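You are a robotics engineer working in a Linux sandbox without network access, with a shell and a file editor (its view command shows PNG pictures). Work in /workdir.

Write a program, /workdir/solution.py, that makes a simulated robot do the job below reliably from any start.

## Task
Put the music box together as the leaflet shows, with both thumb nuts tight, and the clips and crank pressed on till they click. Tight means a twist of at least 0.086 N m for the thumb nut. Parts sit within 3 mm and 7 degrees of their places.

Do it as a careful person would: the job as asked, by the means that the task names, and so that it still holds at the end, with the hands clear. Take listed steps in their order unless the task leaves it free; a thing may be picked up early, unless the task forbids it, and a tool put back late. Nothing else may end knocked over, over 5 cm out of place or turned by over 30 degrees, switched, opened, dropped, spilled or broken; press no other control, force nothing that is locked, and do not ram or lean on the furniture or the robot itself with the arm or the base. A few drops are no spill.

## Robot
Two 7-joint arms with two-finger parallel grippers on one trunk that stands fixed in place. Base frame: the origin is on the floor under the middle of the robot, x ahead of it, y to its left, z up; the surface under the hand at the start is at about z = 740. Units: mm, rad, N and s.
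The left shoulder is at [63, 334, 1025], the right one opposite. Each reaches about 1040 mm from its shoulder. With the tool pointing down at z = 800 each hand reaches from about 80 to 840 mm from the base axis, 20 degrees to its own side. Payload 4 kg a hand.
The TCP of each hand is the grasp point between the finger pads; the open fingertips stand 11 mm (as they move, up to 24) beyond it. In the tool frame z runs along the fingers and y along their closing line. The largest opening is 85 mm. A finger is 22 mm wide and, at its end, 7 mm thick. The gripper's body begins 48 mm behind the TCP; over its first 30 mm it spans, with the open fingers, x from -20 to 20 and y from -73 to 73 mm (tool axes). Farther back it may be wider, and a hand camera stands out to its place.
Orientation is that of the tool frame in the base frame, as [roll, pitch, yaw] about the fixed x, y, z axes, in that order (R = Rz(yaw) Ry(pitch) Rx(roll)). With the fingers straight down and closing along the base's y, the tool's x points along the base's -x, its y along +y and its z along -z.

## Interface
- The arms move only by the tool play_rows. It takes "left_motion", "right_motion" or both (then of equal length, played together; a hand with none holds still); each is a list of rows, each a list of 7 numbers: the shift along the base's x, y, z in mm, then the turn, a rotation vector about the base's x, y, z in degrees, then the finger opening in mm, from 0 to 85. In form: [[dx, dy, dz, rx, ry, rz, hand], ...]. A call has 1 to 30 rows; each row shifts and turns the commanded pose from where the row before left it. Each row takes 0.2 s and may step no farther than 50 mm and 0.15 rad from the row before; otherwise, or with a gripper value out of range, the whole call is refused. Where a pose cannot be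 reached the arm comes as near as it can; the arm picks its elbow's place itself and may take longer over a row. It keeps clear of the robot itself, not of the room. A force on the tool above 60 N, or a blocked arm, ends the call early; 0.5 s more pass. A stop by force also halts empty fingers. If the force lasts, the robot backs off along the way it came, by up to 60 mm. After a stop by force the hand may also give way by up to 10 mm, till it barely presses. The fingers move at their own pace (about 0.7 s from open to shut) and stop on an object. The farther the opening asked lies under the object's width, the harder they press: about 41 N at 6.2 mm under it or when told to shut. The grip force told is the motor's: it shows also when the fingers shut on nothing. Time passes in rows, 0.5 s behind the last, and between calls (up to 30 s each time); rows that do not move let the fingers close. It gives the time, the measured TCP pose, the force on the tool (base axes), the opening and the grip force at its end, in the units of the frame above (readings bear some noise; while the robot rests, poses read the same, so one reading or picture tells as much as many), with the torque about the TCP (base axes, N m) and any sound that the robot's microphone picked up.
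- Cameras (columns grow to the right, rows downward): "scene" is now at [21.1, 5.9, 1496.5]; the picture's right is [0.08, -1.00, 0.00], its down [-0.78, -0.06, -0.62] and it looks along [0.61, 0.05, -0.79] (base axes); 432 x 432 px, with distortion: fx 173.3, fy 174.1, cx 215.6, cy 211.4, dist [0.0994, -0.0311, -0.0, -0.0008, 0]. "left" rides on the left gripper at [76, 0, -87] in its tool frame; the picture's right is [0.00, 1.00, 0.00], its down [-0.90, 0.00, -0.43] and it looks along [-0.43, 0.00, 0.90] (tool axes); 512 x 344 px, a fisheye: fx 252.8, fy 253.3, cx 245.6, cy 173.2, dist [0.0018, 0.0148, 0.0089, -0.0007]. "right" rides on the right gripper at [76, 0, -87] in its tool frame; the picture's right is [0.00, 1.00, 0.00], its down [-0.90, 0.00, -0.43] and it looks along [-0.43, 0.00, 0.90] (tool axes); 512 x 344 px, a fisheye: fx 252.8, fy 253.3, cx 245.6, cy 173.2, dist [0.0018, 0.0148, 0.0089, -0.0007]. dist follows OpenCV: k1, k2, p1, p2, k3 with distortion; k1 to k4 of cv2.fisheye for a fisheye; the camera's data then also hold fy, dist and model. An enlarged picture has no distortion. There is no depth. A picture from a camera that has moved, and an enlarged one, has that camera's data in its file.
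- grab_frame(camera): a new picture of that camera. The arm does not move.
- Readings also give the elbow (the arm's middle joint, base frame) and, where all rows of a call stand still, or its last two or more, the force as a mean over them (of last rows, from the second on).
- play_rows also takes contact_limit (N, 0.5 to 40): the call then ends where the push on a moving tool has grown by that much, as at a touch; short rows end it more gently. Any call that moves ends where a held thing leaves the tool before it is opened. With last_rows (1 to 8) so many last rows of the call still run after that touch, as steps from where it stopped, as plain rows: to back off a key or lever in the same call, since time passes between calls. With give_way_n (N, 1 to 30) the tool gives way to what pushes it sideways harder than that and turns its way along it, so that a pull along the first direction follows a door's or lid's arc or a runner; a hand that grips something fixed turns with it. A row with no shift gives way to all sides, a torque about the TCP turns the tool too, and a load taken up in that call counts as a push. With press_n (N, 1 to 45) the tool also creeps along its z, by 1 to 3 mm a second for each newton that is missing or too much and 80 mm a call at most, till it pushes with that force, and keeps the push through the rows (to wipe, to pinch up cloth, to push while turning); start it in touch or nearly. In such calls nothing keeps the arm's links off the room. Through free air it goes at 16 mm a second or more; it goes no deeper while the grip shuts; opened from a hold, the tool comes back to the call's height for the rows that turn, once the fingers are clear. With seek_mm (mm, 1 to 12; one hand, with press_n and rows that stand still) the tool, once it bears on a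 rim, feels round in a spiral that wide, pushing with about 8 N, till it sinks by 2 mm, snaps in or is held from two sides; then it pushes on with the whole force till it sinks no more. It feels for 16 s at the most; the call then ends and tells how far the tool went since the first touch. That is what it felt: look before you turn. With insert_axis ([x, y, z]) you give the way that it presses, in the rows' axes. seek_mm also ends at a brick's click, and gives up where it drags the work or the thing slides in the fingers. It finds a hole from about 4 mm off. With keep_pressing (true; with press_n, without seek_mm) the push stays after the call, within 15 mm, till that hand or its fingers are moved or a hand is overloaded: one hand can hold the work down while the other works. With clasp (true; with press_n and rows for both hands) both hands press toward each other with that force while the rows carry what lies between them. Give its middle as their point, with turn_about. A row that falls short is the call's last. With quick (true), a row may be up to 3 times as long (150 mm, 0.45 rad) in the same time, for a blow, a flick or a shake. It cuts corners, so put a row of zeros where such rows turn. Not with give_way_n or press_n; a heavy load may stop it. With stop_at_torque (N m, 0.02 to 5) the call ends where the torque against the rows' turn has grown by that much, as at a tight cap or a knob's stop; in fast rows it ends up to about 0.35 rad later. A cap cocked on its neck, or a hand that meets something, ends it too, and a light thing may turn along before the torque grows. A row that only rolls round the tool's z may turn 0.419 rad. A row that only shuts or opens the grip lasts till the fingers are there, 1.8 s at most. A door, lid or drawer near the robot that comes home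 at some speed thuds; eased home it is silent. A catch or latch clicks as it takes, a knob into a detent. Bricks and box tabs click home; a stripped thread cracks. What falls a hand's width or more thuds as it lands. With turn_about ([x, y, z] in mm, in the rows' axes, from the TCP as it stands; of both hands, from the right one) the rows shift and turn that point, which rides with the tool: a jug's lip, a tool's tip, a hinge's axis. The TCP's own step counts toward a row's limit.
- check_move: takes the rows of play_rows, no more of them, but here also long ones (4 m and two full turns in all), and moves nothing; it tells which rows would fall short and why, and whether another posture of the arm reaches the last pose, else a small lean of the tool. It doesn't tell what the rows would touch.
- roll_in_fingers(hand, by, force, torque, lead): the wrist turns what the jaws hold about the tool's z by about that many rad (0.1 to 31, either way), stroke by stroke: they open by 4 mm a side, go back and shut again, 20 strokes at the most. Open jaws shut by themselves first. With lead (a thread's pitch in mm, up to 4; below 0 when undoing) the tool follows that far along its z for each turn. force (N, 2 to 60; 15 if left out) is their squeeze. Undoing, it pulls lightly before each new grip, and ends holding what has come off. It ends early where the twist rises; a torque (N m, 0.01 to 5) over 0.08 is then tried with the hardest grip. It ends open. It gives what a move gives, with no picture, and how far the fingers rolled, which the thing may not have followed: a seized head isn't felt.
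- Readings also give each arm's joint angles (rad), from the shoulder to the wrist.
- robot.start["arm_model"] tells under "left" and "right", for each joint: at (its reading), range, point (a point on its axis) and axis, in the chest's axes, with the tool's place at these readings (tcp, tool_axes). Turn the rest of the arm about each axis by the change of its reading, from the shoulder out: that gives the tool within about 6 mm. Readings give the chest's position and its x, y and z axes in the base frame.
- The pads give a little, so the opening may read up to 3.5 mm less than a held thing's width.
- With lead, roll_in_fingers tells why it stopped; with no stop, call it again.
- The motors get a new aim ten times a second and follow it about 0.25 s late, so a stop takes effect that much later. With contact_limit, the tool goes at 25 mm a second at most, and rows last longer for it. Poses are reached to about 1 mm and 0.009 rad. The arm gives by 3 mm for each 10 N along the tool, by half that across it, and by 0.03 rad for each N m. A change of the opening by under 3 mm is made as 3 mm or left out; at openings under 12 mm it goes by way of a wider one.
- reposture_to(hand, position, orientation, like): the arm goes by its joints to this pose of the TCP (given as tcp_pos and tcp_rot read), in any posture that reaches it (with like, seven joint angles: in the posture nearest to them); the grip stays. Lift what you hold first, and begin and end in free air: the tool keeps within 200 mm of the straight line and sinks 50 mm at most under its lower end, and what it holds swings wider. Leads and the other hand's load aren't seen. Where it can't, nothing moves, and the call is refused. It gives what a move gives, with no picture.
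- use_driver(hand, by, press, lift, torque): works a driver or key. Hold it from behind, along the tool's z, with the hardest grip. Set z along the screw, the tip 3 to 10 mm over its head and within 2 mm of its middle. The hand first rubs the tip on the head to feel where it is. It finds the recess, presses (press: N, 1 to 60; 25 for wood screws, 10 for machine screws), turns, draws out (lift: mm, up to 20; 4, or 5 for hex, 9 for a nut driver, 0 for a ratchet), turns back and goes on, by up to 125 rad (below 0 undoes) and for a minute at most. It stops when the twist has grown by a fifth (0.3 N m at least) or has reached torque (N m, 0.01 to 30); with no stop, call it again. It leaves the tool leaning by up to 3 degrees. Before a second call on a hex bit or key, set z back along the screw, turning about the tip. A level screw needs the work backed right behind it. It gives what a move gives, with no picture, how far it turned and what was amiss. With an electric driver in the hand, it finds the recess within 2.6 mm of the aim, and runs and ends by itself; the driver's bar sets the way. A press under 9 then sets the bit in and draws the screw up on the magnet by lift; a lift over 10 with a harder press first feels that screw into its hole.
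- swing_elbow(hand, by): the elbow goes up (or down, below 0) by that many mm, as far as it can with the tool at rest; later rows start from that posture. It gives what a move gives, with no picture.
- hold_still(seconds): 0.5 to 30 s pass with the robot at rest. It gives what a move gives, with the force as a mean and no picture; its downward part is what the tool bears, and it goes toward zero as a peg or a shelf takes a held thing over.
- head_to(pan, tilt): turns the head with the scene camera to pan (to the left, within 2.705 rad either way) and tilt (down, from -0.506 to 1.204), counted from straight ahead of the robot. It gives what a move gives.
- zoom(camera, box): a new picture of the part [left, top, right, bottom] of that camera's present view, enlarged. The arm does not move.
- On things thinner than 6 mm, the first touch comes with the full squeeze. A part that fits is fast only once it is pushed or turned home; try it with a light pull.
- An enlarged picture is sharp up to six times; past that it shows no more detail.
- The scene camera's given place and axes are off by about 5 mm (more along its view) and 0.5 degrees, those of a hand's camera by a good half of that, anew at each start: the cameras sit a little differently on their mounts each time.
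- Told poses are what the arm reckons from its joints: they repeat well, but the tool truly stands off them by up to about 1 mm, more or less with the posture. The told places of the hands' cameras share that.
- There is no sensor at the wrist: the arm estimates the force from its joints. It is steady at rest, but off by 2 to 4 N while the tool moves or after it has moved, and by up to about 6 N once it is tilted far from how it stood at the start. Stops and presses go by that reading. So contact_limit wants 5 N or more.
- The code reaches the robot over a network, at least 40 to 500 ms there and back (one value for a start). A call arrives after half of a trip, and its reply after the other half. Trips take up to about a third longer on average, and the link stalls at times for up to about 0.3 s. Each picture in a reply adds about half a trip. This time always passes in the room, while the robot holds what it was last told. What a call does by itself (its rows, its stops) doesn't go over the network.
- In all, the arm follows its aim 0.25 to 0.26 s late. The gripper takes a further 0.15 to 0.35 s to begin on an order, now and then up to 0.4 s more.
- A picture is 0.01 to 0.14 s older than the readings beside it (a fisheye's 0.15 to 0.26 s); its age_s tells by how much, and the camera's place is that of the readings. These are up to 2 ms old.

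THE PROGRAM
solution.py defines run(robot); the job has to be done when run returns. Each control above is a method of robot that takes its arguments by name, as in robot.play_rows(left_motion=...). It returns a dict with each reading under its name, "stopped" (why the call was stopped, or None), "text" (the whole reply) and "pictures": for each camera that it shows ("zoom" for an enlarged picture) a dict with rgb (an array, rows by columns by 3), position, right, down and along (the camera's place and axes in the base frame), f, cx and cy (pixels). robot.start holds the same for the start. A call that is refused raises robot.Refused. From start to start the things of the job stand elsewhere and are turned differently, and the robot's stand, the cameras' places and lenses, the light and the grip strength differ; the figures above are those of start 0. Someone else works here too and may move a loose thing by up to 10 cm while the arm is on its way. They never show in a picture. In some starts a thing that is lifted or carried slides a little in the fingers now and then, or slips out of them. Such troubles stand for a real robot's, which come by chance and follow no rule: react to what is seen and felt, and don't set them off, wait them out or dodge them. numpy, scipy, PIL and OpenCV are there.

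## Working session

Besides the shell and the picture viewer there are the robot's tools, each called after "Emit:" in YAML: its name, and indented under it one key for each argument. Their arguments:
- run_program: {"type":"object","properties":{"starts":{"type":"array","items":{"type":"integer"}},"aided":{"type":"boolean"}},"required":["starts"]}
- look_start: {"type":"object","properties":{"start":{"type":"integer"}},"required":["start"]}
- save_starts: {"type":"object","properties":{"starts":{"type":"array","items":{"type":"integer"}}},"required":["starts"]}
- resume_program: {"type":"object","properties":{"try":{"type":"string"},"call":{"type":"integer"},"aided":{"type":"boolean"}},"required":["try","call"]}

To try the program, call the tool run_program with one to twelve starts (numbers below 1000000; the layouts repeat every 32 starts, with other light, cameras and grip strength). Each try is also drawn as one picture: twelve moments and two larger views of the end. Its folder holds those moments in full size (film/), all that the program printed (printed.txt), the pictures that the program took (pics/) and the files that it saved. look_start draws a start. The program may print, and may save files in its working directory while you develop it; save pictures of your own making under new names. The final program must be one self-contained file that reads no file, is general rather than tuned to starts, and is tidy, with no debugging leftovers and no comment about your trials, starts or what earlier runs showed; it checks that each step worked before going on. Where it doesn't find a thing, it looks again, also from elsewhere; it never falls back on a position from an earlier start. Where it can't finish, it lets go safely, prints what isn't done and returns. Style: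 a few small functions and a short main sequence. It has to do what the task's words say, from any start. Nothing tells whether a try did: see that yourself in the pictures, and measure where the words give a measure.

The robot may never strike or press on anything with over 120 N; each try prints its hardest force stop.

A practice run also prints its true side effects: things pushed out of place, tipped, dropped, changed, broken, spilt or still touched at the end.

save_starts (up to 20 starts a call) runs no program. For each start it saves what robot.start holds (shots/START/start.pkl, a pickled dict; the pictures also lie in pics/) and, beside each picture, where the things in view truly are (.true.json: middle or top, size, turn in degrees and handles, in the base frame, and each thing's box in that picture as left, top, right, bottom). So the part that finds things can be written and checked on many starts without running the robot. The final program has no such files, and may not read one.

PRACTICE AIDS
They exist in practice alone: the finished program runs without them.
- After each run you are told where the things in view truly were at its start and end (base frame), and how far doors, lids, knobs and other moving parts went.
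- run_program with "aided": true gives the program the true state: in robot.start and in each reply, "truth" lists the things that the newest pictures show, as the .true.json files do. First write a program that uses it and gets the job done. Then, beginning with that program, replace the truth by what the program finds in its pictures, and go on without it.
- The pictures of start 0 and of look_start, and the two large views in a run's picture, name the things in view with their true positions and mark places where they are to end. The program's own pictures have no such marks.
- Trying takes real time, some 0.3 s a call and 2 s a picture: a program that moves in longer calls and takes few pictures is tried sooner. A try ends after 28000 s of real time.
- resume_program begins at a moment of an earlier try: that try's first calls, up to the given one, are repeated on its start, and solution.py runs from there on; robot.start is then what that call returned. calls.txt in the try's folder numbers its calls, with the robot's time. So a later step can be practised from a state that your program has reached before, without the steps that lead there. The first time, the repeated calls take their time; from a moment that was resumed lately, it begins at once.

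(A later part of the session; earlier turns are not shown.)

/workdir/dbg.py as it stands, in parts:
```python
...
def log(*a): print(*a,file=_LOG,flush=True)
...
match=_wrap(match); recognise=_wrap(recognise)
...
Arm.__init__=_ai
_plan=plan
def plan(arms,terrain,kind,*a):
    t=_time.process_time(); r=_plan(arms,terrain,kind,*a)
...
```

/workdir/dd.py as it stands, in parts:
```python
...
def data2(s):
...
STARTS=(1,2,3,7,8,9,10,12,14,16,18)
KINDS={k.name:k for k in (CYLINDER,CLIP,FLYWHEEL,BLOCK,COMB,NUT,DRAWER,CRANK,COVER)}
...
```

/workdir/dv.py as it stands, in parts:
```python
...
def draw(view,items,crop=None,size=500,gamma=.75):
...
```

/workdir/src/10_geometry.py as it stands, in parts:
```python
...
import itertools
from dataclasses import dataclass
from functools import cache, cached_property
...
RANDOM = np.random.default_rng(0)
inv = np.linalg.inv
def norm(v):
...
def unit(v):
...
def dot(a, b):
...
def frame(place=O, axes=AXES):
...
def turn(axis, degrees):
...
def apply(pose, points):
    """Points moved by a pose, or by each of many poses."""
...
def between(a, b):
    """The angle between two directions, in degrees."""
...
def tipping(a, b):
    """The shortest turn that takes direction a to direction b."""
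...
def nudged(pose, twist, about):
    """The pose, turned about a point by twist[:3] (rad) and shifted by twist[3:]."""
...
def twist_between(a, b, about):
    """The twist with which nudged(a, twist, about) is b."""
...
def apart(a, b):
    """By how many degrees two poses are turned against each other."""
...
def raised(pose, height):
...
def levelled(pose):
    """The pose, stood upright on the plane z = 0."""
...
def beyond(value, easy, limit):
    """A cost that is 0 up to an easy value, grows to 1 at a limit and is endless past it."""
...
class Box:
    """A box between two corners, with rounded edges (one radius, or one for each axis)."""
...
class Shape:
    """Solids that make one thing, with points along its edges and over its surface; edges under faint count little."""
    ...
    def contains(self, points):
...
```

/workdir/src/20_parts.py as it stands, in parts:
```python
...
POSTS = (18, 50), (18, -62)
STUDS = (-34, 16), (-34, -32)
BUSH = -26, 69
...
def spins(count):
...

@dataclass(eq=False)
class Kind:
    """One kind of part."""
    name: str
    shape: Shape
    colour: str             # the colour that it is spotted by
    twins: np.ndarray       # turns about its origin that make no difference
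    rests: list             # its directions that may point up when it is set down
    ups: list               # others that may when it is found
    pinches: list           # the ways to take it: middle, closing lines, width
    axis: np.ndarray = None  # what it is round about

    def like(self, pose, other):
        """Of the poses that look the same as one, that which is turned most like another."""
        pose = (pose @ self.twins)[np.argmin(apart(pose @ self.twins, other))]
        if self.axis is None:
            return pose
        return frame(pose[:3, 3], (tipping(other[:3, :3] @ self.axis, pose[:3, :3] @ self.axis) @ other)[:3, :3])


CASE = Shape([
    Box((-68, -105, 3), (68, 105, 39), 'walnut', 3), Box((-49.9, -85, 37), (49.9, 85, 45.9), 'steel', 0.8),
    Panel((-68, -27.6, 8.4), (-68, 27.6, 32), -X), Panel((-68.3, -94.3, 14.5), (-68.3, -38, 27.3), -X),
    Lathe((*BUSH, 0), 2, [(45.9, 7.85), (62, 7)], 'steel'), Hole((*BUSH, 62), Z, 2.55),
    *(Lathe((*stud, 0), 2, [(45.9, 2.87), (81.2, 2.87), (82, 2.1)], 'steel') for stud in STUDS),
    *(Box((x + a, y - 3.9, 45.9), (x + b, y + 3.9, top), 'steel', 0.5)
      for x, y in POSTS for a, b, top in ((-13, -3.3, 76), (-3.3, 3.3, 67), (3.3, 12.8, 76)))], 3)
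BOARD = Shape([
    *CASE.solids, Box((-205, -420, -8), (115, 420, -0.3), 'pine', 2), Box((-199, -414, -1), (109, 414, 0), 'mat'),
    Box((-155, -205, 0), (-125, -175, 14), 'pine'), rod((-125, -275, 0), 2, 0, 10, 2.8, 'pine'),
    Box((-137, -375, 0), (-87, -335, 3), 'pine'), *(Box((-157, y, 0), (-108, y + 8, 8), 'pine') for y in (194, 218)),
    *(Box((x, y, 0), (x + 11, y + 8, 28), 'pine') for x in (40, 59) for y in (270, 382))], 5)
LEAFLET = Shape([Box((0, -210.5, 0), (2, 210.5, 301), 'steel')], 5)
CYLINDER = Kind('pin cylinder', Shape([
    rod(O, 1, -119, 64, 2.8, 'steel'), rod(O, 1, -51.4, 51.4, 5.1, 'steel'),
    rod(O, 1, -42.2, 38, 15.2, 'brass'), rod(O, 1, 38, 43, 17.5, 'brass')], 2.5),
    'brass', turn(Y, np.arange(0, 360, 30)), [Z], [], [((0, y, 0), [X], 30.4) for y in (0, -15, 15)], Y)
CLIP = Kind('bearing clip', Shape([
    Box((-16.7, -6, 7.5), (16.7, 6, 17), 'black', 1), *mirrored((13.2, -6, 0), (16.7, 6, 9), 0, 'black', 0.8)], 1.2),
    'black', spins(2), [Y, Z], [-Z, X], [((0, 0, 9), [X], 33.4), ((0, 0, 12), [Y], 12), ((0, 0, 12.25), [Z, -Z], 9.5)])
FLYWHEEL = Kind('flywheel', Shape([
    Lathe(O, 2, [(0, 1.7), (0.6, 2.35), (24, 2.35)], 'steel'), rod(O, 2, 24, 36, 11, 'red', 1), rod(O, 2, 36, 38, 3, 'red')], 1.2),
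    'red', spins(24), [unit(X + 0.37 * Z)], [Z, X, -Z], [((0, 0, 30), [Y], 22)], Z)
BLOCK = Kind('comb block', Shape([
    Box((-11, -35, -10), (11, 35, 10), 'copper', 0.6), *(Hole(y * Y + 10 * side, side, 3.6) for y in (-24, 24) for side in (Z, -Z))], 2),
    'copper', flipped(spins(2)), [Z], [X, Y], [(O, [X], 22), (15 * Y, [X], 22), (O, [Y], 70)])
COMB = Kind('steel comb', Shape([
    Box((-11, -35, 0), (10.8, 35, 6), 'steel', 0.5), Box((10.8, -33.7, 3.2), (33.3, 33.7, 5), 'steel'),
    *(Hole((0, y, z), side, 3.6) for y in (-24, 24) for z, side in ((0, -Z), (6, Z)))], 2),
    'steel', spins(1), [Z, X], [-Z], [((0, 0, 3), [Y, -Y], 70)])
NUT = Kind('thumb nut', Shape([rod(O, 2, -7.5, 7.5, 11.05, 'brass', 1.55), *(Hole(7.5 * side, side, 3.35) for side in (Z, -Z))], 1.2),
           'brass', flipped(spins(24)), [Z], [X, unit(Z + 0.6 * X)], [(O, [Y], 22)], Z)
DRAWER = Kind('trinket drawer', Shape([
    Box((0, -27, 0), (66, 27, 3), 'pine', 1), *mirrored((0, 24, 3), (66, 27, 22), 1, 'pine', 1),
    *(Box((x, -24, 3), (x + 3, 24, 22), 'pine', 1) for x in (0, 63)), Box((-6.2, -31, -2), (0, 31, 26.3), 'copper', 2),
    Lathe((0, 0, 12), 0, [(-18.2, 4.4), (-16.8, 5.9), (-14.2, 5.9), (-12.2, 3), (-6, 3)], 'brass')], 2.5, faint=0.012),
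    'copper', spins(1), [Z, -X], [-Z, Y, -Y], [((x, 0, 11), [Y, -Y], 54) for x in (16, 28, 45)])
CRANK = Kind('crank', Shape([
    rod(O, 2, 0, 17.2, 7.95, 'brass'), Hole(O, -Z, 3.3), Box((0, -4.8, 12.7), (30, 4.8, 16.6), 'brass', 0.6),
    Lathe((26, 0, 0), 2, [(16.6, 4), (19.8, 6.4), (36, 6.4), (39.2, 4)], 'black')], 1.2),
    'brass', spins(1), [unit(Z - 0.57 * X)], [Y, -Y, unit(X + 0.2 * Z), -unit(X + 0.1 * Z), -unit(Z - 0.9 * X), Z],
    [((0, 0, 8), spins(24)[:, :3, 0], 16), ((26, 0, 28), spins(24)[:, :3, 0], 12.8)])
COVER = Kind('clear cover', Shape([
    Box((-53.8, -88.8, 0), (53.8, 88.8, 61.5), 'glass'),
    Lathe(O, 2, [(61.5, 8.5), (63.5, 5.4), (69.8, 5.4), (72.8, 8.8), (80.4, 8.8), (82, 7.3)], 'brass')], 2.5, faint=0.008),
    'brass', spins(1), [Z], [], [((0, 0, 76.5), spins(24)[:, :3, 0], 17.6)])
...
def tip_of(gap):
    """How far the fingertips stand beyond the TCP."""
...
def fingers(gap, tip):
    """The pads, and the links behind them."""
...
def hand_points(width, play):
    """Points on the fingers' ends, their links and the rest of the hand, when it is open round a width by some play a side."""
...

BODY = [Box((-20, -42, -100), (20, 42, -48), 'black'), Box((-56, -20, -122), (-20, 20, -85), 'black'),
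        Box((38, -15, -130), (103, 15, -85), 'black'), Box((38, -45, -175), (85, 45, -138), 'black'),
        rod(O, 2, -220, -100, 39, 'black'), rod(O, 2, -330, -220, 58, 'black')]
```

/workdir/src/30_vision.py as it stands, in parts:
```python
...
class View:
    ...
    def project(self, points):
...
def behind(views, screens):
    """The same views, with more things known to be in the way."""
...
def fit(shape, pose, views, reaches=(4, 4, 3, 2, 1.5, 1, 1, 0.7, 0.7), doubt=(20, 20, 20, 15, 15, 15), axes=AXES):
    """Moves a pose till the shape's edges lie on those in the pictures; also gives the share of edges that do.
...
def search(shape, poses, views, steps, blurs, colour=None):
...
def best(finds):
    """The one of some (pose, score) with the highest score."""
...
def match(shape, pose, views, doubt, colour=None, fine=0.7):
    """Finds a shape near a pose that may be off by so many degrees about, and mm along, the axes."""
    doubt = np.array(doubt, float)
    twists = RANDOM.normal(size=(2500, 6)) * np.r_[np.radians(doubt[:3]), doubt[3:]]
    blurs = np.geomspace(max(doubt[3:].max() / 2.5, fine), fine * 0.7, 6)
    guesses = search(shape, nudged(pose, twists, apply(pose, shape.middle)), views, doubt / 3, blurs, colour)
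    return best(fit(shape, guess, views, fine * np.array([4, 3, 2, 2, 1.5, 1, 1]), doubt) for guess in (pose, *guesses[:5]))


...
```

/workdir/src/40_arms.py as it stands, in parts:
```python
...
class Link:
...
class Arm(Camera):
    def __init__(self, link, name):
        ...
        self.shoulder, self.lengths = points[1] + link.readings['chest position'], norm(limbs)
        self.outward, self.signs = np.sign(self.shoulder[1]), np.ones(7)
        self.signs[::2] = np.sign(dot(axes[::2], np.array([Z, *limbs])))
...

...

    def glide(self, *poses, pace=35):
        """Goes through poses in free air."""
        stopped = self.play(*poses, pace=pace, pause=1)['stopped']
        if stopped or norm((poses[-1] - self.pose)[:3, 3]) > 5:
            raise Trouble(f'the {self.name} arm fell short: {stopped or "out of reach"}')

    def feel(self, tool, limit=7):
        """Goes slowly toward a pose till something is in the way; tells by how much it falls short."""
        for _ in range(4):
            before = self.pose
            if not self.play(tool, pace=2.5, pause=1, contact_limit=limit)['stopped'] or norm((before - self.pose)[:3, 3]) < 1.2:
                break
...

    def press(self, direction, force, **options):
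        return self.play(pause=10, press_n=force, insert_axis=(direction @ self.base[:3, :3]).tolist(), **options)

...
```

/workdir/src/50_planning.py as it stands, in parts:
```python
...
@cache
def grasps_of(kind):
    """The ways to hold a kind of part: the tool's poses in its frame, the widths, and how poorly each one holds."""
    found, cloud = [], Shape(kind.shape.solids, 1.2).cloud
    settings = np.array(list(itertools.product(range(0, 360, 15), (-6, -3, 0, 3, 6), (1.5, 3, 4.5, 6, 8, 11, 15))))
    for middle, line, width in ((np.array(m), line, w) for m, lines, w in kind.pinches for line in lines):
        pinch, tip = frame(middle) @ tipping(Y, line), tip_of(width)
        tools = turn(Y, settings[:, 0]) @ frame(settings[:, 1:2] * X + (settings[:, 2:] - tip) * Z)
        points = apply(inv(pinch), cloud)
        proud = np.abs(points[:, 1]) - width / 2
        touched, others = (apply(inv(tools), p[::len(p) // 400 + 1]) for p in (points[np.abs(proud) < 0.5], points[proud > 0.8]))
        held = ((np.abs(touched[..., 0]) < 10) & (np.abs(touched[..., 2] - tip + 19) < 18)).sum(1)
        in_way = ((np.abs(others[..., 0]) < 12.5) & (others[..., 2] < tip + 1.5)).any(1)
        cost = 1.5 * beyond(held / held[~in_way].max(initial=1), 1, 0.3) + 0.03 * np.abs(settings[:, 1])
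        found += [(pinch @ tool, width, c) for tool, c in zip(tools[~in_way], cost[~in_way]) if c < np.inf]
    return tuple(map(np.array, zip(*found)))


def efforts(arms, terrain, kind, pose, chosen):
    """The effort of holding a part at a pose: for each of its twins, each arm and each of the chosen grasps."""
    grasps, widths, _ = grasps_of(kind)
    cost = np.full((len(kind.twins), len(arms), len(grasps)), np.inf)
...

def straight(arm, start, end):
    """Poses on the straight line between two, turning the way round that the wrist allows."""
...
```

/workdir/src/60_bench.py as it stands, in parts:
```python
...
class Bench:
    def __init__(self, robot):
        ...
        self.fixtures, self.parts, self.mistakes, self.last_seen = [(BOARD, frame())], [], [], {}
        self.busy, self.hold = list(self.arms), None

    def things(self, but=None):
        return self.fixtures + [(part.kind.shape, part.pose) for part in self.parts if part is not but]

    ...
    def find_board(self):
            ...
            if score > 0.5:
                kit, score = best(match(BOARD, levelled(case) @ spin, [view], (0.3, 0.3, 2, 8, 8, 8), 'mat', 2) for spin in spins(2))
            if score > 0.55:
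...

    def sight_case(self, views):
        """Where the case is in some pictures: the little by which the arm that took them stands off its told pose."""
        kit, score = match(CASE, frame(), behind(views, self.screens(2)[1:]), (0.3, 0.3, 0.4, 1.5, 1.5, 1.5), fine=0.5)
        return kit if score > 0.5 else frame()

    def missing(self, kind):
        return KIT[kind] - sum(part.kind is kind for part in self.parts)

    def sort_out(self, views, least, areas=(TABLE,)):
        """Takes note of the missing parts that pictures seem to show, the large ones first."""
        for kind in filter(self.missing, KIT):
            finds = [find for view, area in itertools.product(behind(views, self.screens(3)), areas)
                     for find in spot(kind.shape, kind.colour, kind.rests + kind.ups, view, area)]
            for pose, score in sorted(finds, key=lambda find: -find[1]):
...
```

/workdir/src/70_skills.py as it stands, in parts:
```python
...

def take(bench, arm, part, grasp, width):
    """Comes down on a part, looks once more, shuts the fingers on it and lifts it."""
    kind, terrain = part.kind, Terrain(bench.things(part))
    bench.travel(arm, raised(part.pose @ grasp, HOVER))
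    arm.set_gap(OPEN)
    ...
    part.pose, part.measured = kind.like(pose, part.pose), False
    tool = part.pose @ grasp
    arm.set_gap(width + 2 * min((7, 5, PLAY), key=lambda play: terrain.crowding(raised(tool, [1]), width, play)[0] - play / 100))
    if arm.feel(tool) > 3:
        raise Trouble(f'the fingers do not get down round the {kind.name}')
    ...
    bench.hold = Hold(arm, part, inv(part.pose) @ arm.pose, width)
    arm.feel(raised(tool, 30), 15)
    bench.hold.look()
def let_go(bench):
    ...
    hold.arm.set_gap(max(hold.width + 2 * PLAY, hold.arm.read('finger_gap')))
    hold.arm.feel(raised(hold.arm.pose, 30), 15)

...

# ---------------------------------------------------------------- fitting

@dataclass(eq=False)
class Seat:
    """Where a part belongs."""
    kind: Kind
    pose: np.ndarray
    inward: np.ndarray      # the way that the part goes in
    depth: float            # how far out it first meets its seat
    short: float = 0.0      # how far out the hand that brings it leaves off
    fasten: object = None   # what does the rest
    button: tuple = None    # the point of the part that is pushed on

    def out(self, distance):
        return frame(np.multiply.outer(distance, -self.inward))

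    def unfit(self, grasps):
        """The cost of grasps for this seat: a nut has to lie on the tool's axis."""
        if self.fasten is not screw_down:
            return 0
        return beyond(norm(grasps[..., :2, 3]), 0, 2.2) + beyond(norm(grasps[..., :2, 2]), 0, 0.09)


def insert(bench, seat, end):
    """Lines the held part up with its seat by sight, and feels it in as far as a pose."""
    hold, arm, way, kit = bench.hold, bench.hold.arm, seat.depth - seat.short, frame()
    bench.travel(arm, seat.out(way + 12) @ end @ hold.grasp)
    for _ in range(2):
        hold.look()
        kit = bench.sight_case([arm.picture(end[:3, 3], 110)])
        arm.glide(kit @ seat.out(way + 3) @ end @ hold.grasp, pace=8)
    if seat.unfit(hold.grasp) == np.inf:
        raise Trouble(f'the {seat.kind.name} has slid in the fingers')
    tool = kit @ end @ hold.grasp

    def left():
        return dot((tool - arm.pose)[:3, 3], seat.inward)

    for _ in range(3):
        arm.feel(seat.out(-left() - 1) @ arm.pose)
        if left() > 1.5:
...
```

```bash
cd /workdir && cat > ed.py <<'EOF'
def sub(path,old,new,count=1):
    path=_p(path); s=open(path).read(); assert old in s,(path,old); open(path,'w').write(s.replace(old,new,count))
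def span(path,start,end,new):
    path=_p(path); s=open(path).read(); a=s.index(start); b=s.index(end,a+1) if end else len(s); open(path,'w').write(s[:a]+new+s[b:])
def _p(p):
    import glob
    return glob.glob(f'/workdir/src/{p}*')[0] if isinstance(p,int) else p
EOF
python3 - <<'EOF'
from ed import *
sub(20,'''BOARD = Shape([
    *CASE.solids, Box((-205''','''BOARD = Shape([
    Box((-205''')
sub(20,"\n\nBODY = [","\n\nBODY = [")
s=open('src/20_parts.py').read().rstrip('\n')+"\nHAND = Shape(fingers(50, 20) + BODY, 6)\n\n\n"; open('src/20_parts.py','w').write(s)
sub(30,'''    doubt = np.array(doubt, float)
    twists = RANDOM.normal(size=(2500, 6)) * np.r_[np.radians(doubt[:3]), doubt[3:]]
    blurs = np.geomspace(max(doubt[3:].max() / 2.5, fine), fine * 0.7, 6)
    guesses = search(shape, nudged(pose, twists, apply(pose, shape.middle)), views, doubt / 3, blurs, colour)
    return best(fit(shape, guess, views, fine * np.array([4, 3, 2, 2, 1.5, 1, 1]), doubt) for guess in (pose, *guesses[:5]))
''','''    doubt, middle = np.array(doubt, float), apply(pose, shape.middle)
    usual, blurs = np.r_[np.radians(doubt[:3]), doubt[3:]], np.geomspace(max(doubt[3:].max() / 2.5, fine), fine * 0.7, 6)
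    guesses = search(shape, nudged(pose, RANDOM.normal(size=(2500, 6)) * usual, middle), views, doubt / 3, blurs, colour)
    finds = [fit(shape, guess, views, fine * np.array([4, 3, 2, 2, 1.5, 1, 1]), doubt) for guess in (pose, *guesses[:5])]
    return max(finds, key=lambda find: find[1] - 0.005 * norm(twist_between(pose, find[0], middle) / usual) ** 2)
''')
span(40,"    def glide(","    def feel(",'''    def glide(self, *poses, pace=35):
        """Goes through poses in free air."""
        for way in (poses, poses[-1:]):
            stopped = self.play(*way, pace=pace, pause=1)['stopped']
            if stopped:
                raise Trouble(f'the {self.name} arm was {stopped}')
            if norm((poses[-1] - self.pose)[:3, 3]) < 2.5 and apart(poses[-1], self.pose) < 1.5:
                return
        raise Trouble(f'the {self.name} arm does not get there')

''')
sub(40,"return self.play(pause=10, press_n","return self.play(pause=7, press_n")
sub(40,"by=sag)","by=float(sag))")
span(50,"def plan(","def straight(",'''@dataclass
class Move:
    """A way to take a part somewhere."""
    cost: float
    arm: Arm
    grasp: np.ndarray   # the tool's pose in the part's frame
    width: float
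    end: np.ndarray     # the part's pose at the end
    last: bool          # whether that is its goal


def plan(arms, terrain, kind, start, goal, onward):
    """The best next move of a part, given the cost of bringing it to its goal with each arm and grasp.

    Where no grasp serves both ends well, the part first goes to a rest, to be taken anew by either hand.
    """
    grasps, widths, poorness = grasps_of(kind)
    ends, onward, taking = [goal], onward[None], efforts(arms, terrain, kind, start) + poorness
    if taking.min() + onward.min() + DETOUR < (taking + onward).min():
        useful = np.minimum(taking.min(0), onward[0]).min(0) < np.inf
        ends += list(rests_for(kind, terrain, kind.rests))
        at_rests = np.array([efforts(arms, terrain, kind, rest, useful).min(0) for rest in ends[1:]])
        for _ in range(2):
            from_rests = (at_rests + poorness + onward.min(0)).min((1, 2), keepdims=True)
            onward = np.concatenate([onward[:1], at_rests + DETOUR + from_rests])
    cost = taking + onward.min(0)
    twin, side, index = np.unravel_index(np.argmin(cost), cost.shape)
    arm, grasp, end = arms[side], kind.twins[twin] @ grasps[index], np.argmin(onward[:, side, index])
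    poses = ends[end] @ kind.twins
    return Move(cost.min(), arm, grasp, widths[index], poses[np.argmin(terrain.effort(arm, poses @ grasp, widths[index]))], end == 0)


def backed(tool, distance):
    """The tool drawn back from a part: as nearly upward as the pads can slide."""
    return frame(distance * unit(Z - tool[2, 1] * tool[:3, 1])) @ tool


def touches(point, direction):
    """Tool poses in which the shut fingers' tips push on a point in a direction."""
    leans = turn(Y, np.arange(-75, 76, 15))
    contacts = np.outer(np.sign(leans[:, 2, 0].round(3)), 6.35 * X) + (tip_of(0) - 4.5) * Z + 4.5 * leans[:, 2, :3]
    return (frame(point) @ tipping(Z, direction) @ spins(12)[:, None] @ leans @ frame(-contacts)).reshape(-1, 4, 4)


''')
sub(50,"def efforts(arms, terrain, kind, pose, chosen):","def efforts(arms, terrain, kind, pose, chosen=True):")
sub(60,'''        self.busy, self.hold = list(self.arms), None
''','''        self.case, self.busy, self.hold = frame(), list(self.arms), None
''')
sub(60,"return self.fixtures + [(part.kind.shape, part.pose) for part in self.parts if part is not but]",
 "return [(CASE, self.case), *self.fixtures, *((part.kind.shape, part.pose) for part in self.parts if part is not but)]")
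sub(60,"kit, score = best(match(BOARD, levelled(case) @ spin,","both = Shape(CASE.solids + BOARD.solids, 5)\n                kit, score = best(match(both, levelled(case) @ spin,")
span(60,"    def sight_case(","    def missing(",'''    def sight_case(self, views):
        """Where the case is for the arm that took some pictures. It may slide on the mat, so note is taken of it."""
        views = behind(views, self.screens(2)[2:])
        for doubt in ((0.3, 0.3, 0.4, 1.5, 1.5, 1.5), (0.3, 0.3, 4, 15, 15, 1.5)):
            case, score = match(CASE, self.case, views, doubt, fine=0.5)
            if score > 0.5:
                for part in (part for part in self.parts if part.fitted):
                    part.pose = levelled(case) @ inv(self.case) @ part.pose
                self.case = levelled(case)
                return case
        return self.case

''')
sub(70,"def take(bench, arm, part, grasp, width):","def take(bench, part, move):")
sub(70,"    kind, terrain = part.kind, Terrain(bench.things(part))\n    bench.travel(arm, raised(part.pose @ grasp, HOVER))",
 "    kind, arm, width, terrain = part.kind, move.arm, move.width, Terrain(bench.things(part))\n    bench.travel(arm, backed(part.pose @ move.grasp, HOVER))")
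sub(70,"    tool = part.pose @ grasp\n","    tool = part.pose @ move.grasp\n")
sub(70,"    if arm.feel(tool) > 3:","    arm.glide(backed(tool, 30))\n    if arm.feel(tool) > 3:")
sub(70,"arm.feel(raised(tool, 30), 15)","arm.feel(backed(tool, 25), 15)")
sub(70,"hold.arm.feel(raised(hold.arm.pose, 30), 15)","hold.arm.feel(backed(hold.arm.pose, 30), 15)")
span(70,"# ---------------------------------------------------------------- fitting",None,'''# ---------------------------------------------------------------- fitting

@dataclass(eq=False)
class Seat:
    """Where on the case a part belongs."""
    kind: Kind
    pose: np.ndarray
    inward: np.ndarray      # the way that the part goes in
    depth: float            # how far out it first meets its seat
    short: float = 0.0      # how far out the hand that brings it leaves off
    fasten: object = None   # what does the rest
    button: tuple = None    # the point of the part that is pushed on

    def out(self, distance):
        return frame(np.multiply.outer(distance, -self.inward))

    def unfit(self, grasps):
        """The cost of grasps for this seat: a nut has to lie on the tool's axis."""
        if self.kind is not NUT:
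            return 0
        return beyond(norm(grasps[..., :2, 3]), 0, 2.2) + beyond(norm(grasps[..., :2, 2]), 0, 0.09)

    def costs(self, bench, terrain):
        """How hard it is to bring the part in, for each arm and grasp."""
        cost = np.mean([efforts(bench.arms, terrain, self.kind, bench.case @ self.out(distance) @ self.pose)
                        for distance in (self.short, self.depth + 12)], 0).min(0) + self.unfit(grasps_of(self.kind)[0])
        cost[[arm.outward * self.inward[1] > 0 for arm in bench.arms]] = np.inf
        return cost


@contextmanager
def steadied(bench, worker):
    """Meanwhile the other hand holds the case down, by the clip on its own side."""
    arm, = (arm for arm in bench.arms if arm is not worker)
    terrain = Terrain([*bench.things(), (HAND, worker.pose)])
    tools = touches(apply(bench.case, np.array([*POSTS[arm.outward < 0], 85.5])), -Z)
    tools = tools[arm.outward * tools[:, 1, 2] < -0.45]
    tool = tools[np.argmin(terrain.effort(arm, raised(tools, 8), 0, 0))]
    arm.set_gap(0)
    bench.fixtures.append((HAND, tool))
    try:
        arm.glide(*route(arm, terrain, raised(tool, 8)))
        arm.feel(raised(tool, -3))
        arm.press(-Z, 40, keep_pressing=True)
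        yield
    finally:
        bench.fixtures.pop()
        arm.play(raised(arm.pose, 30), pace=8)
        arm.glide(frame((0, 150 * arm.outward, 80)) @ arm.pose)
        arm.go_home()


def insert(bench, seat, end):
    """Lines the held part up with its seat by sight, and feels it in as far as a pose on the case."""
    hold, arm, way = bench.hold, bench.hold.arm, seat.depth - seat.short
    for _ in range(2):
        hold.look()
        case = bench.sight_case([arm.picture(apply(bench.case, end[:3, 3]), 110)])
        arm.glide(case @ seat.out(way + 3) @ end @ hold.grasp, pace=8)
    if seat.unfit(hold.grasp) == np.inf:
        raise Trouble(f'the {seat.kind.name} has slid in the fingers')
    tool, inward = case @ end @ hold.grasp, case[:3, :3] @ seat.inward

    def left():
        return dot((tool - arm.pose)[:3, 3], inward)

    arm.play(frame(inward) @ tool, pace=2, pause=2, contact_limit=7)
    for _ in range(4):
        if left() > 2.2 and hold.holds():
            arm.press(inward, 10, seek_mm=2.5)
    if left() > 2.2:
        arm.feel(frame((left() - way - 6) * inward) @ arm.pose, 15)
        raise Trouble(f'the {seat.kind.name} does not go in')


def push(bench, seat, forces):
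    """Lets a part go and pushes on it with the shut fingers, harder and harder unless it has clicked."""
    arm, inward = bench.hold.arm, bench.case[:3, :3] @ seat.inward
    let_go(bench)
    tools = touches(apply(bench.case @ seat.pose, np.array(seat.button)), inward)
    before = frame(-(seat.short + 10) * inward)
    terrain = Terrain(bench.things())
    tool = tools[np.argmin(sum(terrain.effort(arm, frame(distance * inward) @ before @ tools, 0, 0) for distance in (0, 5)))]
    arm.set_gap(0)
    bench.travel(arm, before @ tool)
    if arm.feel(frame(5 * inward) @ tool) > 2.5:
        for force in forces:
            if not bench.link.clicked:
                arm.press(inward, force)
    arm.play(frame(-20 * inward) @ arm.pose, pace=5)


def press_on(bench, seat):
    push(bench, seat, (20, 33, 45))
    if not bench.link.clicked:
        raise Trouble(f'the {seat.kind.name} does not click')


def slide_home(bench, seat):
    push(bench, seat, [12])


def screw_down(bench, seat):
    """Turns a nut down its stud till it is tight."""
    arm, stopped = bench.hold.arm, None
    for _ in range(4):
        stopped = stopped or bench.link.call('roll_in_fingers', hand=arm.name, by=20, lead=1.0, torque=0.15)['stopped']
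    let_go(bench)
    if 'torque' not in str(stopped):
        raise Trouble('the thumb nut does not come tight')


def confirm(bench, seat, part):
    """Looks whether a part sits in its seat."""
    kind, part.pose = part.kind, bench.case @ seat.pose
    cloud = apply(seat.pose, kind.shape.cloud)
    views = bench.hand_pictures(apply(bench.case, cloud[~CASE.contains(cloud)].mean(0)), max(kind.shape.radius + 14, 55), part)
    case = bench.sight_case(views)
    pose, score = match(kind.shape, case @ seat.pose, behind(views, bench.screens(-1, part)), (3, 3, 3, 2, 2, 2), fine=0.5)
    if score < 0.5:
        bench.lose(part)
        raise Trouble(f'the {kind.name} is not to be seen in its place')
    off = twist_between(seat.pose, kind.like(inv(case) @ pose, seat.pose), apply(seat.pose, kind.shape.middle))
    if norm(off[3:]) > 2.5 or np.degrees(norm(off[:3])) > 6:
        raise Trouble(f'the {kind.name} does not sit right')
    part.measured = part.fitted = True


def choose(bench, seat):
    """The loose part that is easiest to bring to a seat, and its next move."""
    options = []
    for part in (part for part in bench.parts if part.kind is seat.kind and not part.fitted):
        terrain, goal = Terrain(bench.things(part)), bench.case @ seat.out(seat.short) @ seat.pose
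        options.append((part, plan(bench.arms, terrain, seat.kind, part.pose, goal, seat.costs(bench, terrain))))
    if not options:
        raise Trouble(f'the {seat.kind.name} is nowhere to be seen')
    part, move = min(options, key=lambda option: option[1].cost)
    if move.cost == np.inf:
        raise Trouble(f'no hand can get at the {seat.kind.name} as it lies')
    return part, move


def advance(bench, seat):
    """Takes a part to its seat and fastens it, or else to a rest on the way; tells whether it is fitted."""
    bench.locate(seat.kind)
    part, move = choose(bench, seat)
    arm, end, sideways = move.arm, inv(bench.case) @ move.end, not seat.inward[2]
    take(bench, part, move)
    if not move.last:
        set_down(bench, move.end)
        return False
    if sideways:
        bench.travel(arm, raised(move.end, 110 - end[2, 3]) @ bench.hold.grasp)
        bench.sight_case([arm.picture(move.end[:3, 3], 150)])
    bench.travel(arm, bench.case @ seat.out(seat.depth - seat.short + 12) @ end @ bench.hold.grasp)
    with steadied(bench, arm) if sideways else nullcontext():
        bench.link.clicked = False
        insert(bench, seat, end)
        seat.fasten(bench, seat) if seat.fasten else let_go(bench)
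    confirm(bench, seat, part)
    return True


SEATS = [
    Seat(CYLINDER, frame((18, -6, 70)), -Z, 10),
    *(Seat(CLIP, frame((*post, 68.5)), -Z, 7.5, 2.5, press_on, (0, 0, 17)) for post in POSTS),
    Seat(FLYWHEEL, frame((*BUSH, 46)), -Z, 16),
    Seat(BLOCK, frame((-34, -8, 56)), -Z, 36),
    Seat(COMB, frame((-34, -8, 66)), -Z, 16, 3),
    *(Seat(NUT, frame((*stud, 79.5)), -Z, 10, 6, screw_down) for stud in STUDS),
    Seat(DRAWER, frame((-68, 0, 8.8)), X, 66, 31, slide_home, (-18.2, 0, 12)),
    Seat(CRANK, frame((18, -113, 70), np.column_stack([-X, -Z, -Y])), Y, 12, 2, press_on, (0, 0, 17.2)),
    Seat(COVER, frame(39 * Z), -Z, 50)]


''')
sub(10,"from dataclasses","from contextlib import contextmanager, nullcontext\nfrom dataclasses")
sub(40,"np.sign(self.shoulder[1]), np.ones(7)","int(np.sign(self.shoulder[1])), np.ones(7)")
span('dbg.py',"_plan=plan",None,'''_choose=choose
def choose(bench,seat):
    t=_time.process_time(); part,m=_choose(bench,seat)
    log(f'PLAN {seat.kind.name} cost {m.cost:.2f} {m.arm.name} w{m.width} last={m.last} from {part.middle.round()} tilts {between(-(part.pose@m.grasp)[:3,2],Z):.0f} {between(-(m.end@m.grasp)[:3,2],Z):.0f} end {m.end[:3,3].round()} cpu {_time.process_time()-t:.0f}'); return part,m
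''')
EOF
cat > m_plan.py <<'EOF'
from dd import *
import sys,time
S=pickle.load(open('data/scenes.pkl','rb'))
class R:
    def __init__(s,n): s.start=pickle.load(open(f'shots/{n}/start.pkl','rb'))
def bench_of(s):
    b=Bench(R(s))
    for a in b.arms: a.base=S[s]['K']
    b.fixtures.append((LEAFLET,S[s]['leaf'])); b.parts=[Part(KINDS[n],p.copy(),True) for n,p in S[s]['parts']]; return b
if __name__=='__main__':
  for s in map(int,sys.argv[1:]) if sys.argv[1:] else STARTS:
    b=bench_of(s); out=[]; t=time.time()
    for seat in SEATS:
        o=seat.kind.name.split()[-1][:3]
        for i in range(4):
            try: part,m=choose(b,seat)
            except Trouble as e:
                part=[p for p in b.parts if p.kind is seat.kind and not p.fitted][0]; o+=f' FAIL{part.middle.round()}up{part.pose[2,:3].round(1)}'; break
            o+=f' {m.arm.name[0]}{m.cost:.1f}({between(-(part.pose@m.grasp)[:3,2],Z):.0f},{between(-(m.end@m.grasp)[:3,2],Z):.0f})'; part.pose=m.end
            if m.last: break
        part.pose=seat.pose; part.fitted=True; out.append(o)
    print(s,f'{time.time()-t:.0f}s','|'.join(out),flush=True)
EOF
(python3 m_plan.py 1 2 3 7 8 > /tmp/a.txt 2>&1 &  python3 m_plan.py 9 10 12 14 16 18 > /tmp/b.txt 2>&1; wait; cat /tmp/a.txt /tmp/b.txt)
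```

```text
1 22s cyl l0.8(30,30)|cli l4.7(4,0) l2.4(30,60)|cli r3.4(23,60)|fly r0.0(0,0)|blo l1.0(15,15)|com r0.2(0,0)|nut r0.5(1,0)|nut l2.0(1,0)|dra r1.8(7,0)|cra r2.4(57,33)|cov r0.0(0,0)
2 18s cyl l2.7(42,30)|cli l1.6(9,60)|cli l6.1(32,30) r2.5(30,60)|fly l0.1(0,0)|blo l0.8(0,0)|com l0.5(0,0)|nut l0.6(1,0)|nut l1.2(1,0)|dra r0.9(3,0)|cra r2.8(40,60)|cov r0.4(26,30)
3 20s cyl l3.5(30,30)|cli l4.5(5,0) l2.6(30,60)|cli FAIL[-210.  348.    2.]up[ 0.3  0.9 -0.3]|fly l0.1(15,15)|blo l0.8(16,15)|com l0.8(16,15)|nut l2.2(0,0)|nut l3.5(1,0) r1.4(0,0)|dra r1.0(2,0)|cra r2.3(52,45)|cov r0.9(27,30)
7 33s cyl l0.7(1,0)|cli l5.5(2,0) l2.5(30,60)|cli FAIL[-14. 440.  -0.]up[ 0.  0. -1.]|fly r0.0(0,0)|blo r0.6(0,0)|com l0.2(1,0)|nut l0.6(1,0)|nut l1.0(1,0)|dra r0.9(3,0)|cra r4.8(23,23) r2.1(45,47)|cov r0.0(0,0)
8 35s cyl l2.5(46,45)|cli r2.9(43,45)|cli FAIL[105. 401.   7.]up[0.  1.  0.1]|fly r0.1(15,15)|blo r0.7(15,15)|com r0.5(15,15)|nut l2.9(1,0) r1.0(0,0)|nut l2.7(16,15) r0.5(0,0)|dra r1.0(3,0)|cra r3.9(16,15) r2.2(52,45)|cov r0.4(30,30)
9 30s cyl l0.7(16,15)|cli l2.2(27,60)|cli FAIL[-211.  364.    3.]up[ 0.4 -0.9  0. ]|fly r0.1(15,15)|blo l0.7(10,15)|com l0.2(1,0)|nut l0.3(1,0)|nut l0.4(1,0)|dra r1.1(2,0)|cra r3.6(1,0) r2.1(45,47)|cov r0.1(15,15)
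10 34s cyl l0.9(31,30)|cli l2.6(32,60)|cli FAIL[-215.  231.    0.]up[ 0. -0. -1.]|fly r0.1(15,15)|blo r0.5(0,0)|com r0.2(0,0)|nut r0.4(1,0)|nut l2.4(15,15) r0.3(0,0)|dra r0.8(10,0)|cra r3.8(1,0) r2.3(52,45)|cov r0.3(15,15)
12 28s cyl l0.7(0,0)|cli l2.8(31,60)|cli FAIL[138. 127.  -1.]up[ 0.  0. -1.]|fly l0.1(15,15)|blo l0.5(0,0)|com l0.1(1,0)|nut l0.5(1,0)|nut l0.5(1,0)|dra r1.0(7,0)|cra r3.6(1,0) r2.0(45,47)|cov r0.2(18,15)
14 25s cyl l0.9(31,30)|cli l2.9(25,60)|cli l4.5(2,0) l2.5(45,45)|fly r0.1(15,15)|blo r0.8(1,0)|com r0.3(0,0)|nut l0.8(1,0)|nut l2.4(14,15) r0.3(0,0)|dra r1.3(8,0)|cra FAIL[ 107. -274.    6.]up[0. 1. 0.]|cov r0.1(15,15)
16 27s cyl l0.6(0,0)|cli l2.6(30,60)|cli l4.6(5,0) r2.5(30,60)|fly l0.0(0,0)|blo l0.8(0,0)|com l0.1(0,0)|nut l0.3(1,0)|nut l2.2(1,0) l0.3(0,0)|dra r0.8(7,0)|cra FAIL[-137. -421.    3.]up[ 0.4  0.9 -0.2]|cov r0.1(11,15)
18 24s cyl l0.6(0,0)|cli l2.5(40,45)|cli l4.2(3,0) r2.4(30,60)|fly r0.1(14,15)|blo r1.4(3,15)|com l0.2(0,0)|nut l0.3(1,0)|nut l0.4(1,0)|dra r0.8(2,0)|cra r2.1(44,47)|cov r0.0(0,0)
```

```bash
cd /workdir && cat > m_f.py <<'EOF'
from m_plan import *
from PIL import Image
F=[(3,-210,348),(7,-14,440),(8,105,401),(9,-211,364),(10,-215,231),(12,138,127),(14,107,-274),(16,-137,-421)]
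ims=[]
for s,x,y in F:
    b=bench_of(s); part=min(b.parts,key=lambda p:norm(p.middle[:2]-(x,y))); T=Terrain(b.things(part)); k=part.kind
    e=efforts(b.arms,T,k,part.pose); g,w,p=grasps_of(k)
    print(s,k.name,'room',T.room(part.pose,k.shape.cloud,0).round(1),{float(W):[(int(np.isfinite(e[:,a,w==W]).sum()),float((e+p)[:,a,w==W].min().round(1))) for a in(0,1)] for W in set(w)})
    D=data2(s); vs=[v for v in of(D,k.name)]
    for v in vs: v.pose=S[s]['K']@v.pose; v.screens=[]
    v=min(vs,key=lambda v:norm(v.project(part.middle)-256)); ims.append(draw(v,[(k.shape,part.pose),(BOARD,frame())],2.6,380))
Image.fromarray(np.vstack([np.hstack(ims[:4]),np.hstack(ims[4:])])).save('v/a.png')
EOF
rm -f v/a.png; python3 m_f.py
```

```text
3 bearing clip room -2.3 {33.4: [(0, inf), (0, inf)], 12.0: [(0, inf), (0, inf)], 9.5: [(0, inf), (0, inf)]}
7 bearing clip room -1.1 {33.4: [(62, 0.3), (2, 2.9)], 12.0: [(0, inf), (0, inf)], 9.5: [(0, inf), (0, inf)]}
8 bearing clip room -0.3 {33.4: [(0, inf), (0, inf)], 12.0: [(0, inf), (0, inf)], 9.5: [(0, inf), (0, inf)]}
9 bearing clip room -0.7 {33.4: [(0, inf), (0, inf)], 12.0: [(0, inf), (0, inf)], 9.5: [(0, inf), (0, inf)]}
10 bearing clip room -0.7 {33.4: [(3, 1.7), (4, 1.5)], 12.0: [(0, inf), (0, inf)], 9.5: [(0, inf), (0, inf)]}
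12 bearing clip room -1.5 {33.4: [(11, 0.6), (0, inf)], 12.0: [(0, inf), (0, inf)], 9.5: [(0, inf), (0, inf)]}
14 crank room -0.7 {16.0: [(0, inf), (0, inf)], 12.8: [(0, inf), (0, inf)]}
16 crank room -1.6 {16.0: [(0, inf), (0, inf)], 12.8: [(2, 3.5), (9, 0.6)]}
```

View /workdir/v/a.png

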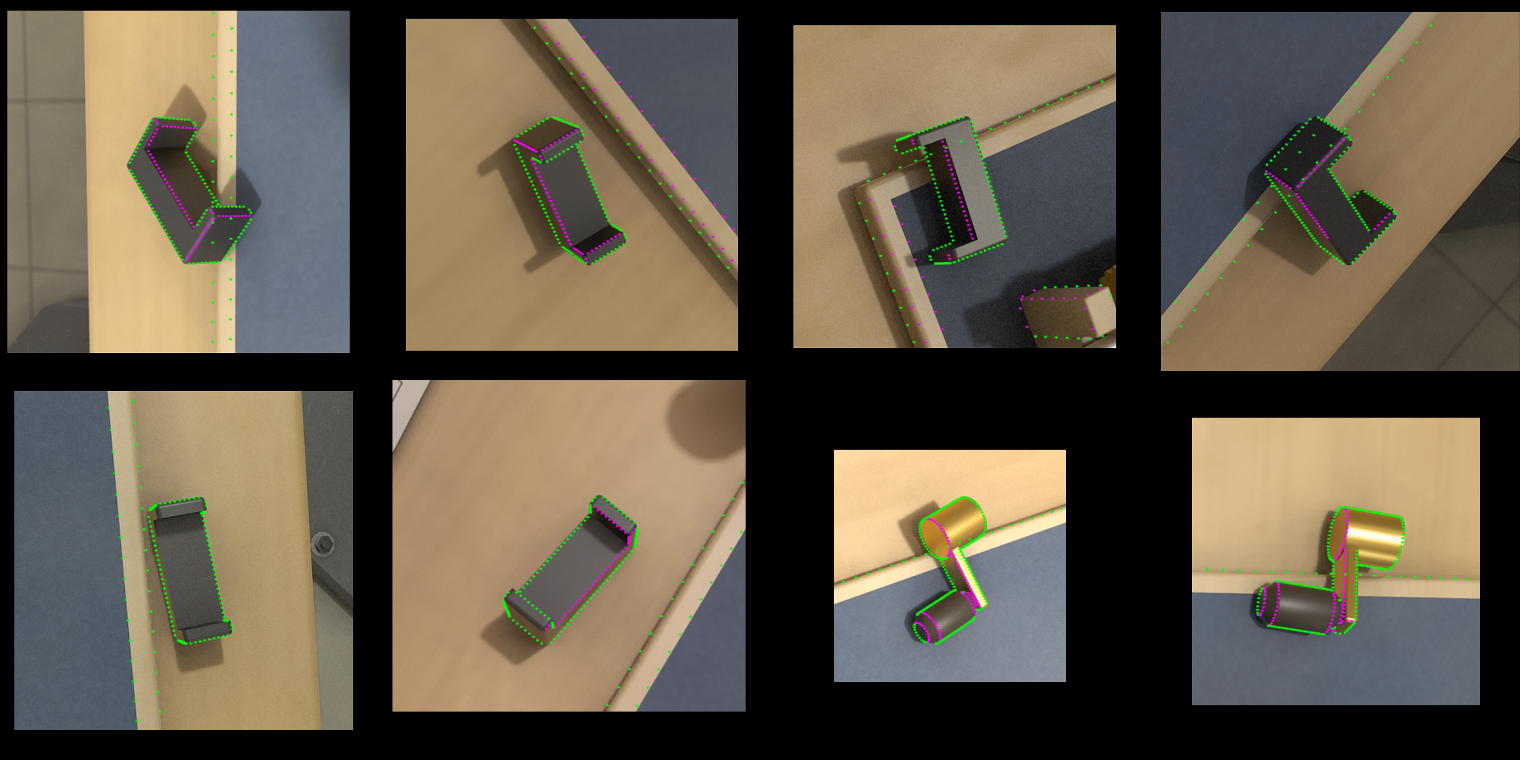

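```bash
cd /workdir && python3 - <<'EOF'
from ed import *
sub(20,"spins(2), [Y, Z], [-Z, X], [((0, 0, 9), [X], 33.4), ((0, 0, 12), [Y], 12), ((0, 0, 12.25), [Z, -Z], 9.5)])",
"spins(2), [Y, Z, -Z], [X],\n    [((0, 0, 9), [X], 33.4), ((0, 0, 12), [Y], 12), ((0, 0, 12.25), [Z, -Z], 9.5), ((12, 0, 8.5), [Z, -Z], 17)])")
sub(20,"[unit(Z - 0.57 * X)], [Y, -Y, ","[unit(Z - 0.57 * X), Y, -Y], [")
sub(20,"    [((0, 0, 8), spins(24)[:, :3, 0], 16), ((26, 0, 28), spins(24)[:, :3, 0], 12.8)])",
"    [((0, 0, 5), spins(24)[:, :3, 0], 16), ((26, 0, 28), spins(24)[:, :3, 0], 12.8), ((0, 0, 8.6), [Z, -Z], 17.2)])")
span(50,"@cache\ndef grasps_of","def efforts(",'''@cache
def grasps_of(kind):
    """The ways to hold a kind of part: the tool's poses in its frame, the widths, and how poorly each one holds."""
    found, cloud = [], Shape(kind.shape.solids, 1.2).cloud
    pitch, aside, deep = np.array(list(itertools.product(range(0, 360, 15), (-6, -3, 0, 3, 6), (-1, 1, 3, 5, 7.5, 11, 15)))).T
    for middle, line, width in ((np.array(m), line, w) for m, lines, w in kind.pinches for line in lines):
        pinch, tip = frame(middle) @ tipping(Y, line), tip_of(width)
        tools = turn(Y, pitch) @ frame(np.outer(aside, X) + np.outer(deep - tip, Z))
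        points = apply(inv(pinch), cloud)
        *faces, proud = (apply(inv(tools), points[chosen][::chosen.sum() // 300 + 1]) for chosen in (
            *(np.abs(points[:, 1] - side * width / 2) < 0.5 for side in (1, -1)), np.abs(points[:, 1]) > width / 2 + 0.8))
        free = ~((np.abs(proud[..., 0]) < 12.5) & (proud[..., 2] < tip + 1.5)).any(1)
        held = np.array([((np.abs(face[free, :, 0]) < 10) & (np.abs(face[free, :, 2] - tip + 19) < 18)).sum(1) for face in faces])
        share = (held / held.max(1, keepdims=True, initial=1)).min(0)
        cost = 1.5 * beyond(share, 1, 0.3) + 0.03 * np.abs(aside[free])
        found += [(pinch @ tool, width, c) for tool, c in zip(tools[free], cost) if c < np.inf]
    return tuple(map(np.array, zip(*found)))


''')
sub(50,"    ends, onward, taking = [goal]","    start = raised(start, np.clip(-terrain.room(start, kind.shape.cloud, 0), 0, 2))\n    ends, onward, taking = [goal]")
sub(50,"        useful = np.minimum(taking.min(0), onward[0]).min(0) < np.inf\n","        useful = (np.minimum(taking.min(0), onward[0]).min(0) < np.inf) | (RANDOM.random(len(grasps)) < 0.15)\n")
sub(50,"        for _ in range(2):\n            from_rests","        for _ in range(3):\n            from_rests")
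EOF
(python3 m_plan.py 1 2 3 7 8 > /tmp/a.txt 2>&1 &  python3 m_plan.py 9 10 12 14 16 18 > /tmp/b.txt 2>&1; wait; cat /tmp/a.txt /tmp/b.txt | sed -E 's/\|fly.*\|dra[^|]*//; s/\|cov.*//')
```

```text
1 33s cyl l0.8(30,30)|cli l4.4(4,0) l2.4(30,60)|cli r2.8(23,60)|cra r2.3(45,47)
2 23s cyl l2.2(42,30)|cli l1.6(9,60)|cli l6.0(15,15) r2.5(30,60)|cra r2.6(40,60)
3 28s cyl l3.2(43,30)|cli r4.3(50,45)|cli l5.3(17,15) r2.4(30,60)|cra r2.2(52,45)
7 45s cyl l0.7(1,0)|cli l5.7(2,0) l2.5(30,60)|cli FAIL[-14. 440.  -0.]up[ 0.  0. -1.]|cra r4.8(23,23) r2.1(45,47)
8 44s cyl l2.4(46,45)|cli r3.0(43,45)|cli l6.3(16,15) r2.7(30,60)|cra r3.9(1,0) r2.3(52,45)
9 37s cyl l0.7(16,15)|cli l2.3(27,60)|cli r7.5(27,15) r2.6(30,60)|cra r3.5(38,52)
10 43s cyl l0.9(31,30)|cli l2.5(32,60)|cli FAIL[-215.  231.    0.]up[ 0. -0. -1.]|cra r3.8(1,0) r2.3(52,45)
12 35s cyl l0.7(0,0)|cli l2.6(31,60)|cli FAIL[138. 127.  -1.]up[ 0.  0. -1.]|cra r3.6(1,0) r2.1(45,47)
14 30s cyl l0.8(31,30)|cli l2.6(25,60)|cli l4.6(2,0) l2.5(45,45)|cra FAIL[ 107. -274.    6.]up[0. 1. 0.]
16 39s cyl l0.6(0,0)|cli l2.2(25,60)|cli l2.6(45,45)|cra r12.8(15,15) l7.6(45,52) r2.5(57,33)
18 31s cyl l0.6(0,0)|cli l2.3(25,60)|cli l4.3(3,0) r2.4(30,60)|cra r2.1(44,47)
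```

```bash
cd /workdir && cat > m_g.py <<'EOF'
from m_plan import *
def upto(b,n):
    for seat in SEATS[:n]:
        part=min([p for p in b.parts if p.kind is seat.kind and not p.fitted],key=lambda p:p is keep); part.pose=seat.pose; part.fitted=True
for s,x,y,n in [(7,-14,440,2),(14,107,-274,9)]:
    b=bench_of(s); keep=part=min(b.parts,key=lambda p:norm(p.middle[:2]-(x,y))); upto(b,n); T=Terrain(b.things(part)); k=part.kind
    g,w,p=grasps_of(k); R_=rests_for(k,T,k.rests); print(len(g),len(R_),np.unique(apply(R_,k.shape.middle)[:,:2].round(),axis=0).tolist())
    on=SEATS[n].costs(b,T); print('goal',on.min(1),np.isfinite(on).sum(1))
    tk=efforts(b.arms,T,k,raised(part.pose,1)).min(0)+p; print('take',tk.min(1),np.isfinite(tk).sum(1))
    if s==7:
      for r in R_[::8]:
        e=efforts(b.arms,T,k,r).min(0); print(apply(r,k.shape.middle).round(),r[2,:3].round(),(e+p).min(1).round(1),'from start',(e+tk).min(1).round(1),'to goal',(e+p+on).min(1).round(1))
    else:
      tools=part.pose@g; a=b.arms[1]; c=beyond(between(-tools[..., :3, 2], Z), 0, 68) + beyond(np.abs(tools[..., 2, 1]), 0, 0.6)+a.strain(tools); t=raised(tools[c<np.inf],1); print(len(t),[ (q.kind.name,q.middle.round()) for q in b.parts if not q.fitted])
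      for pts,m in zip(hand_points(12.8,3.5),(1,4,12)): print(T.room(t,pts,m).max())
EOF
python3 m_g.py
```

```text
2438 168 [[-165.0, -291.0], [-137.0, -100.0], [-137.0, 0.0], [-126.0, 96.0], [-117.0, 313.0], [-67.0, -165.0], [-37.0, 200.0]]
goal [0.06 0.  ] [220 295]
take [0.3  2.05] [90 13]
[-165. -291.    6.] [0. 1. 0.] [1.4 0.9] from start [inf inf] to goal [inf inf]
[-37. 200.   6.] [0. 1. 0.] [0.5 0.9] from start [inf inf] to goal [inf 2.4]
[-126.   96.    6.] [0. 1. 0.] [0.5 0.5] from start [inf inf] to goal [inf inf]
[-117.  313.    6.] [0. 1. 0.] [0.5 1.2] from start [inf inf] to goal [3.2 2.5]
[ -67. -165.    6.] [0. 1. 0.] [1.2 0.5] from start [inf inf] to goal [inf 2.6]
[-137.    0.    6.] [0. 1. 0.] [0.5 0.5] from start [inf inf] to goal [inf 2.8]
[-137. -100.    6.] [0. 1. 0.] [0.6 0.5] from start [inf inf] to goal [inf 2.9]
[-165. -291.    8.] [0. 0. 1.] [1.1 0.5] from start [inf inf] to goal [1.1 0.6]
[-37. 200.   8.] [0. 0. 1.] [0.2 0.5] from start [inf inf] to goal [0.5 0.6]
[-126.   96.    8.] [0. 0. 1.] [0.3 0.3] from start [inf inf] to goal [0.6 0.3]
[-117.  313.    8.] [0. 0. 1.] [0.3 0.9] from start [inf inf] to goal [0.6 0.9]
[ -67. -165.    8.] [0. 0. 1.] [0.9 0.3] from start [inf inf] to goal [1.  0.3]
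[-137.    0.    8.] [0. 0. 1.] [0.3 0.2] from start [inf inf] to goal [0.6 0.2]
[-137. -100.    8.] [0. 0. 1.] [0.4 0.3] from start [inf inf] to goal [0.6 0.3]
[-165. -291.    9.] [ 0.  0. -1.] [1.  0.5] from start [1.1 3.6] to goal [inf inf]
[-37. 200.   9.] [ 0.  0. -1.] [0.2 0.4] from start [0.3 inf] to goal [inf inf]
[-126.   96.    9.] [ 0.  0. -1.] [0.2 0.3] from start [0.3 inf] to goal [inf inf]
[-117.  313.    9.] [ 0.  0. -1.] [0.3 0.8] from start [0.3 2.7] to goal [inf inf]
[ -67. -165.    9.] [ 0.  0. -1.] [0.8 0.2] from start [ 1. inf] to goal [inf inf]
[-137.    0.    9.] [ 0.  0. -1.] [0.2 0.2] from start [0.3 4.2] to goal [inf inf]
[-137. -100.    9.] [ 0.  0. -1.] [0.4 0.3] from start [0.5 3.6] to goal [inf inf]
14216 168 [[-145.0, -14.0], [-137.0, -100.0], [-137.0, 100.0], [-120.0, 304.0], [-47.0, -192.0], [-47.0, -191.0], [-31.0, 208.0]]
goal [inf  0.] [  0 524]
take [ inf 0.72] [ 0 40]
656 [('clear cover', array([ -10., -353.,   40.])), ('crank', array([ 107., -274.,    6.]))]
7.246680443152254
27.7832909824712
62.30792300701209
```

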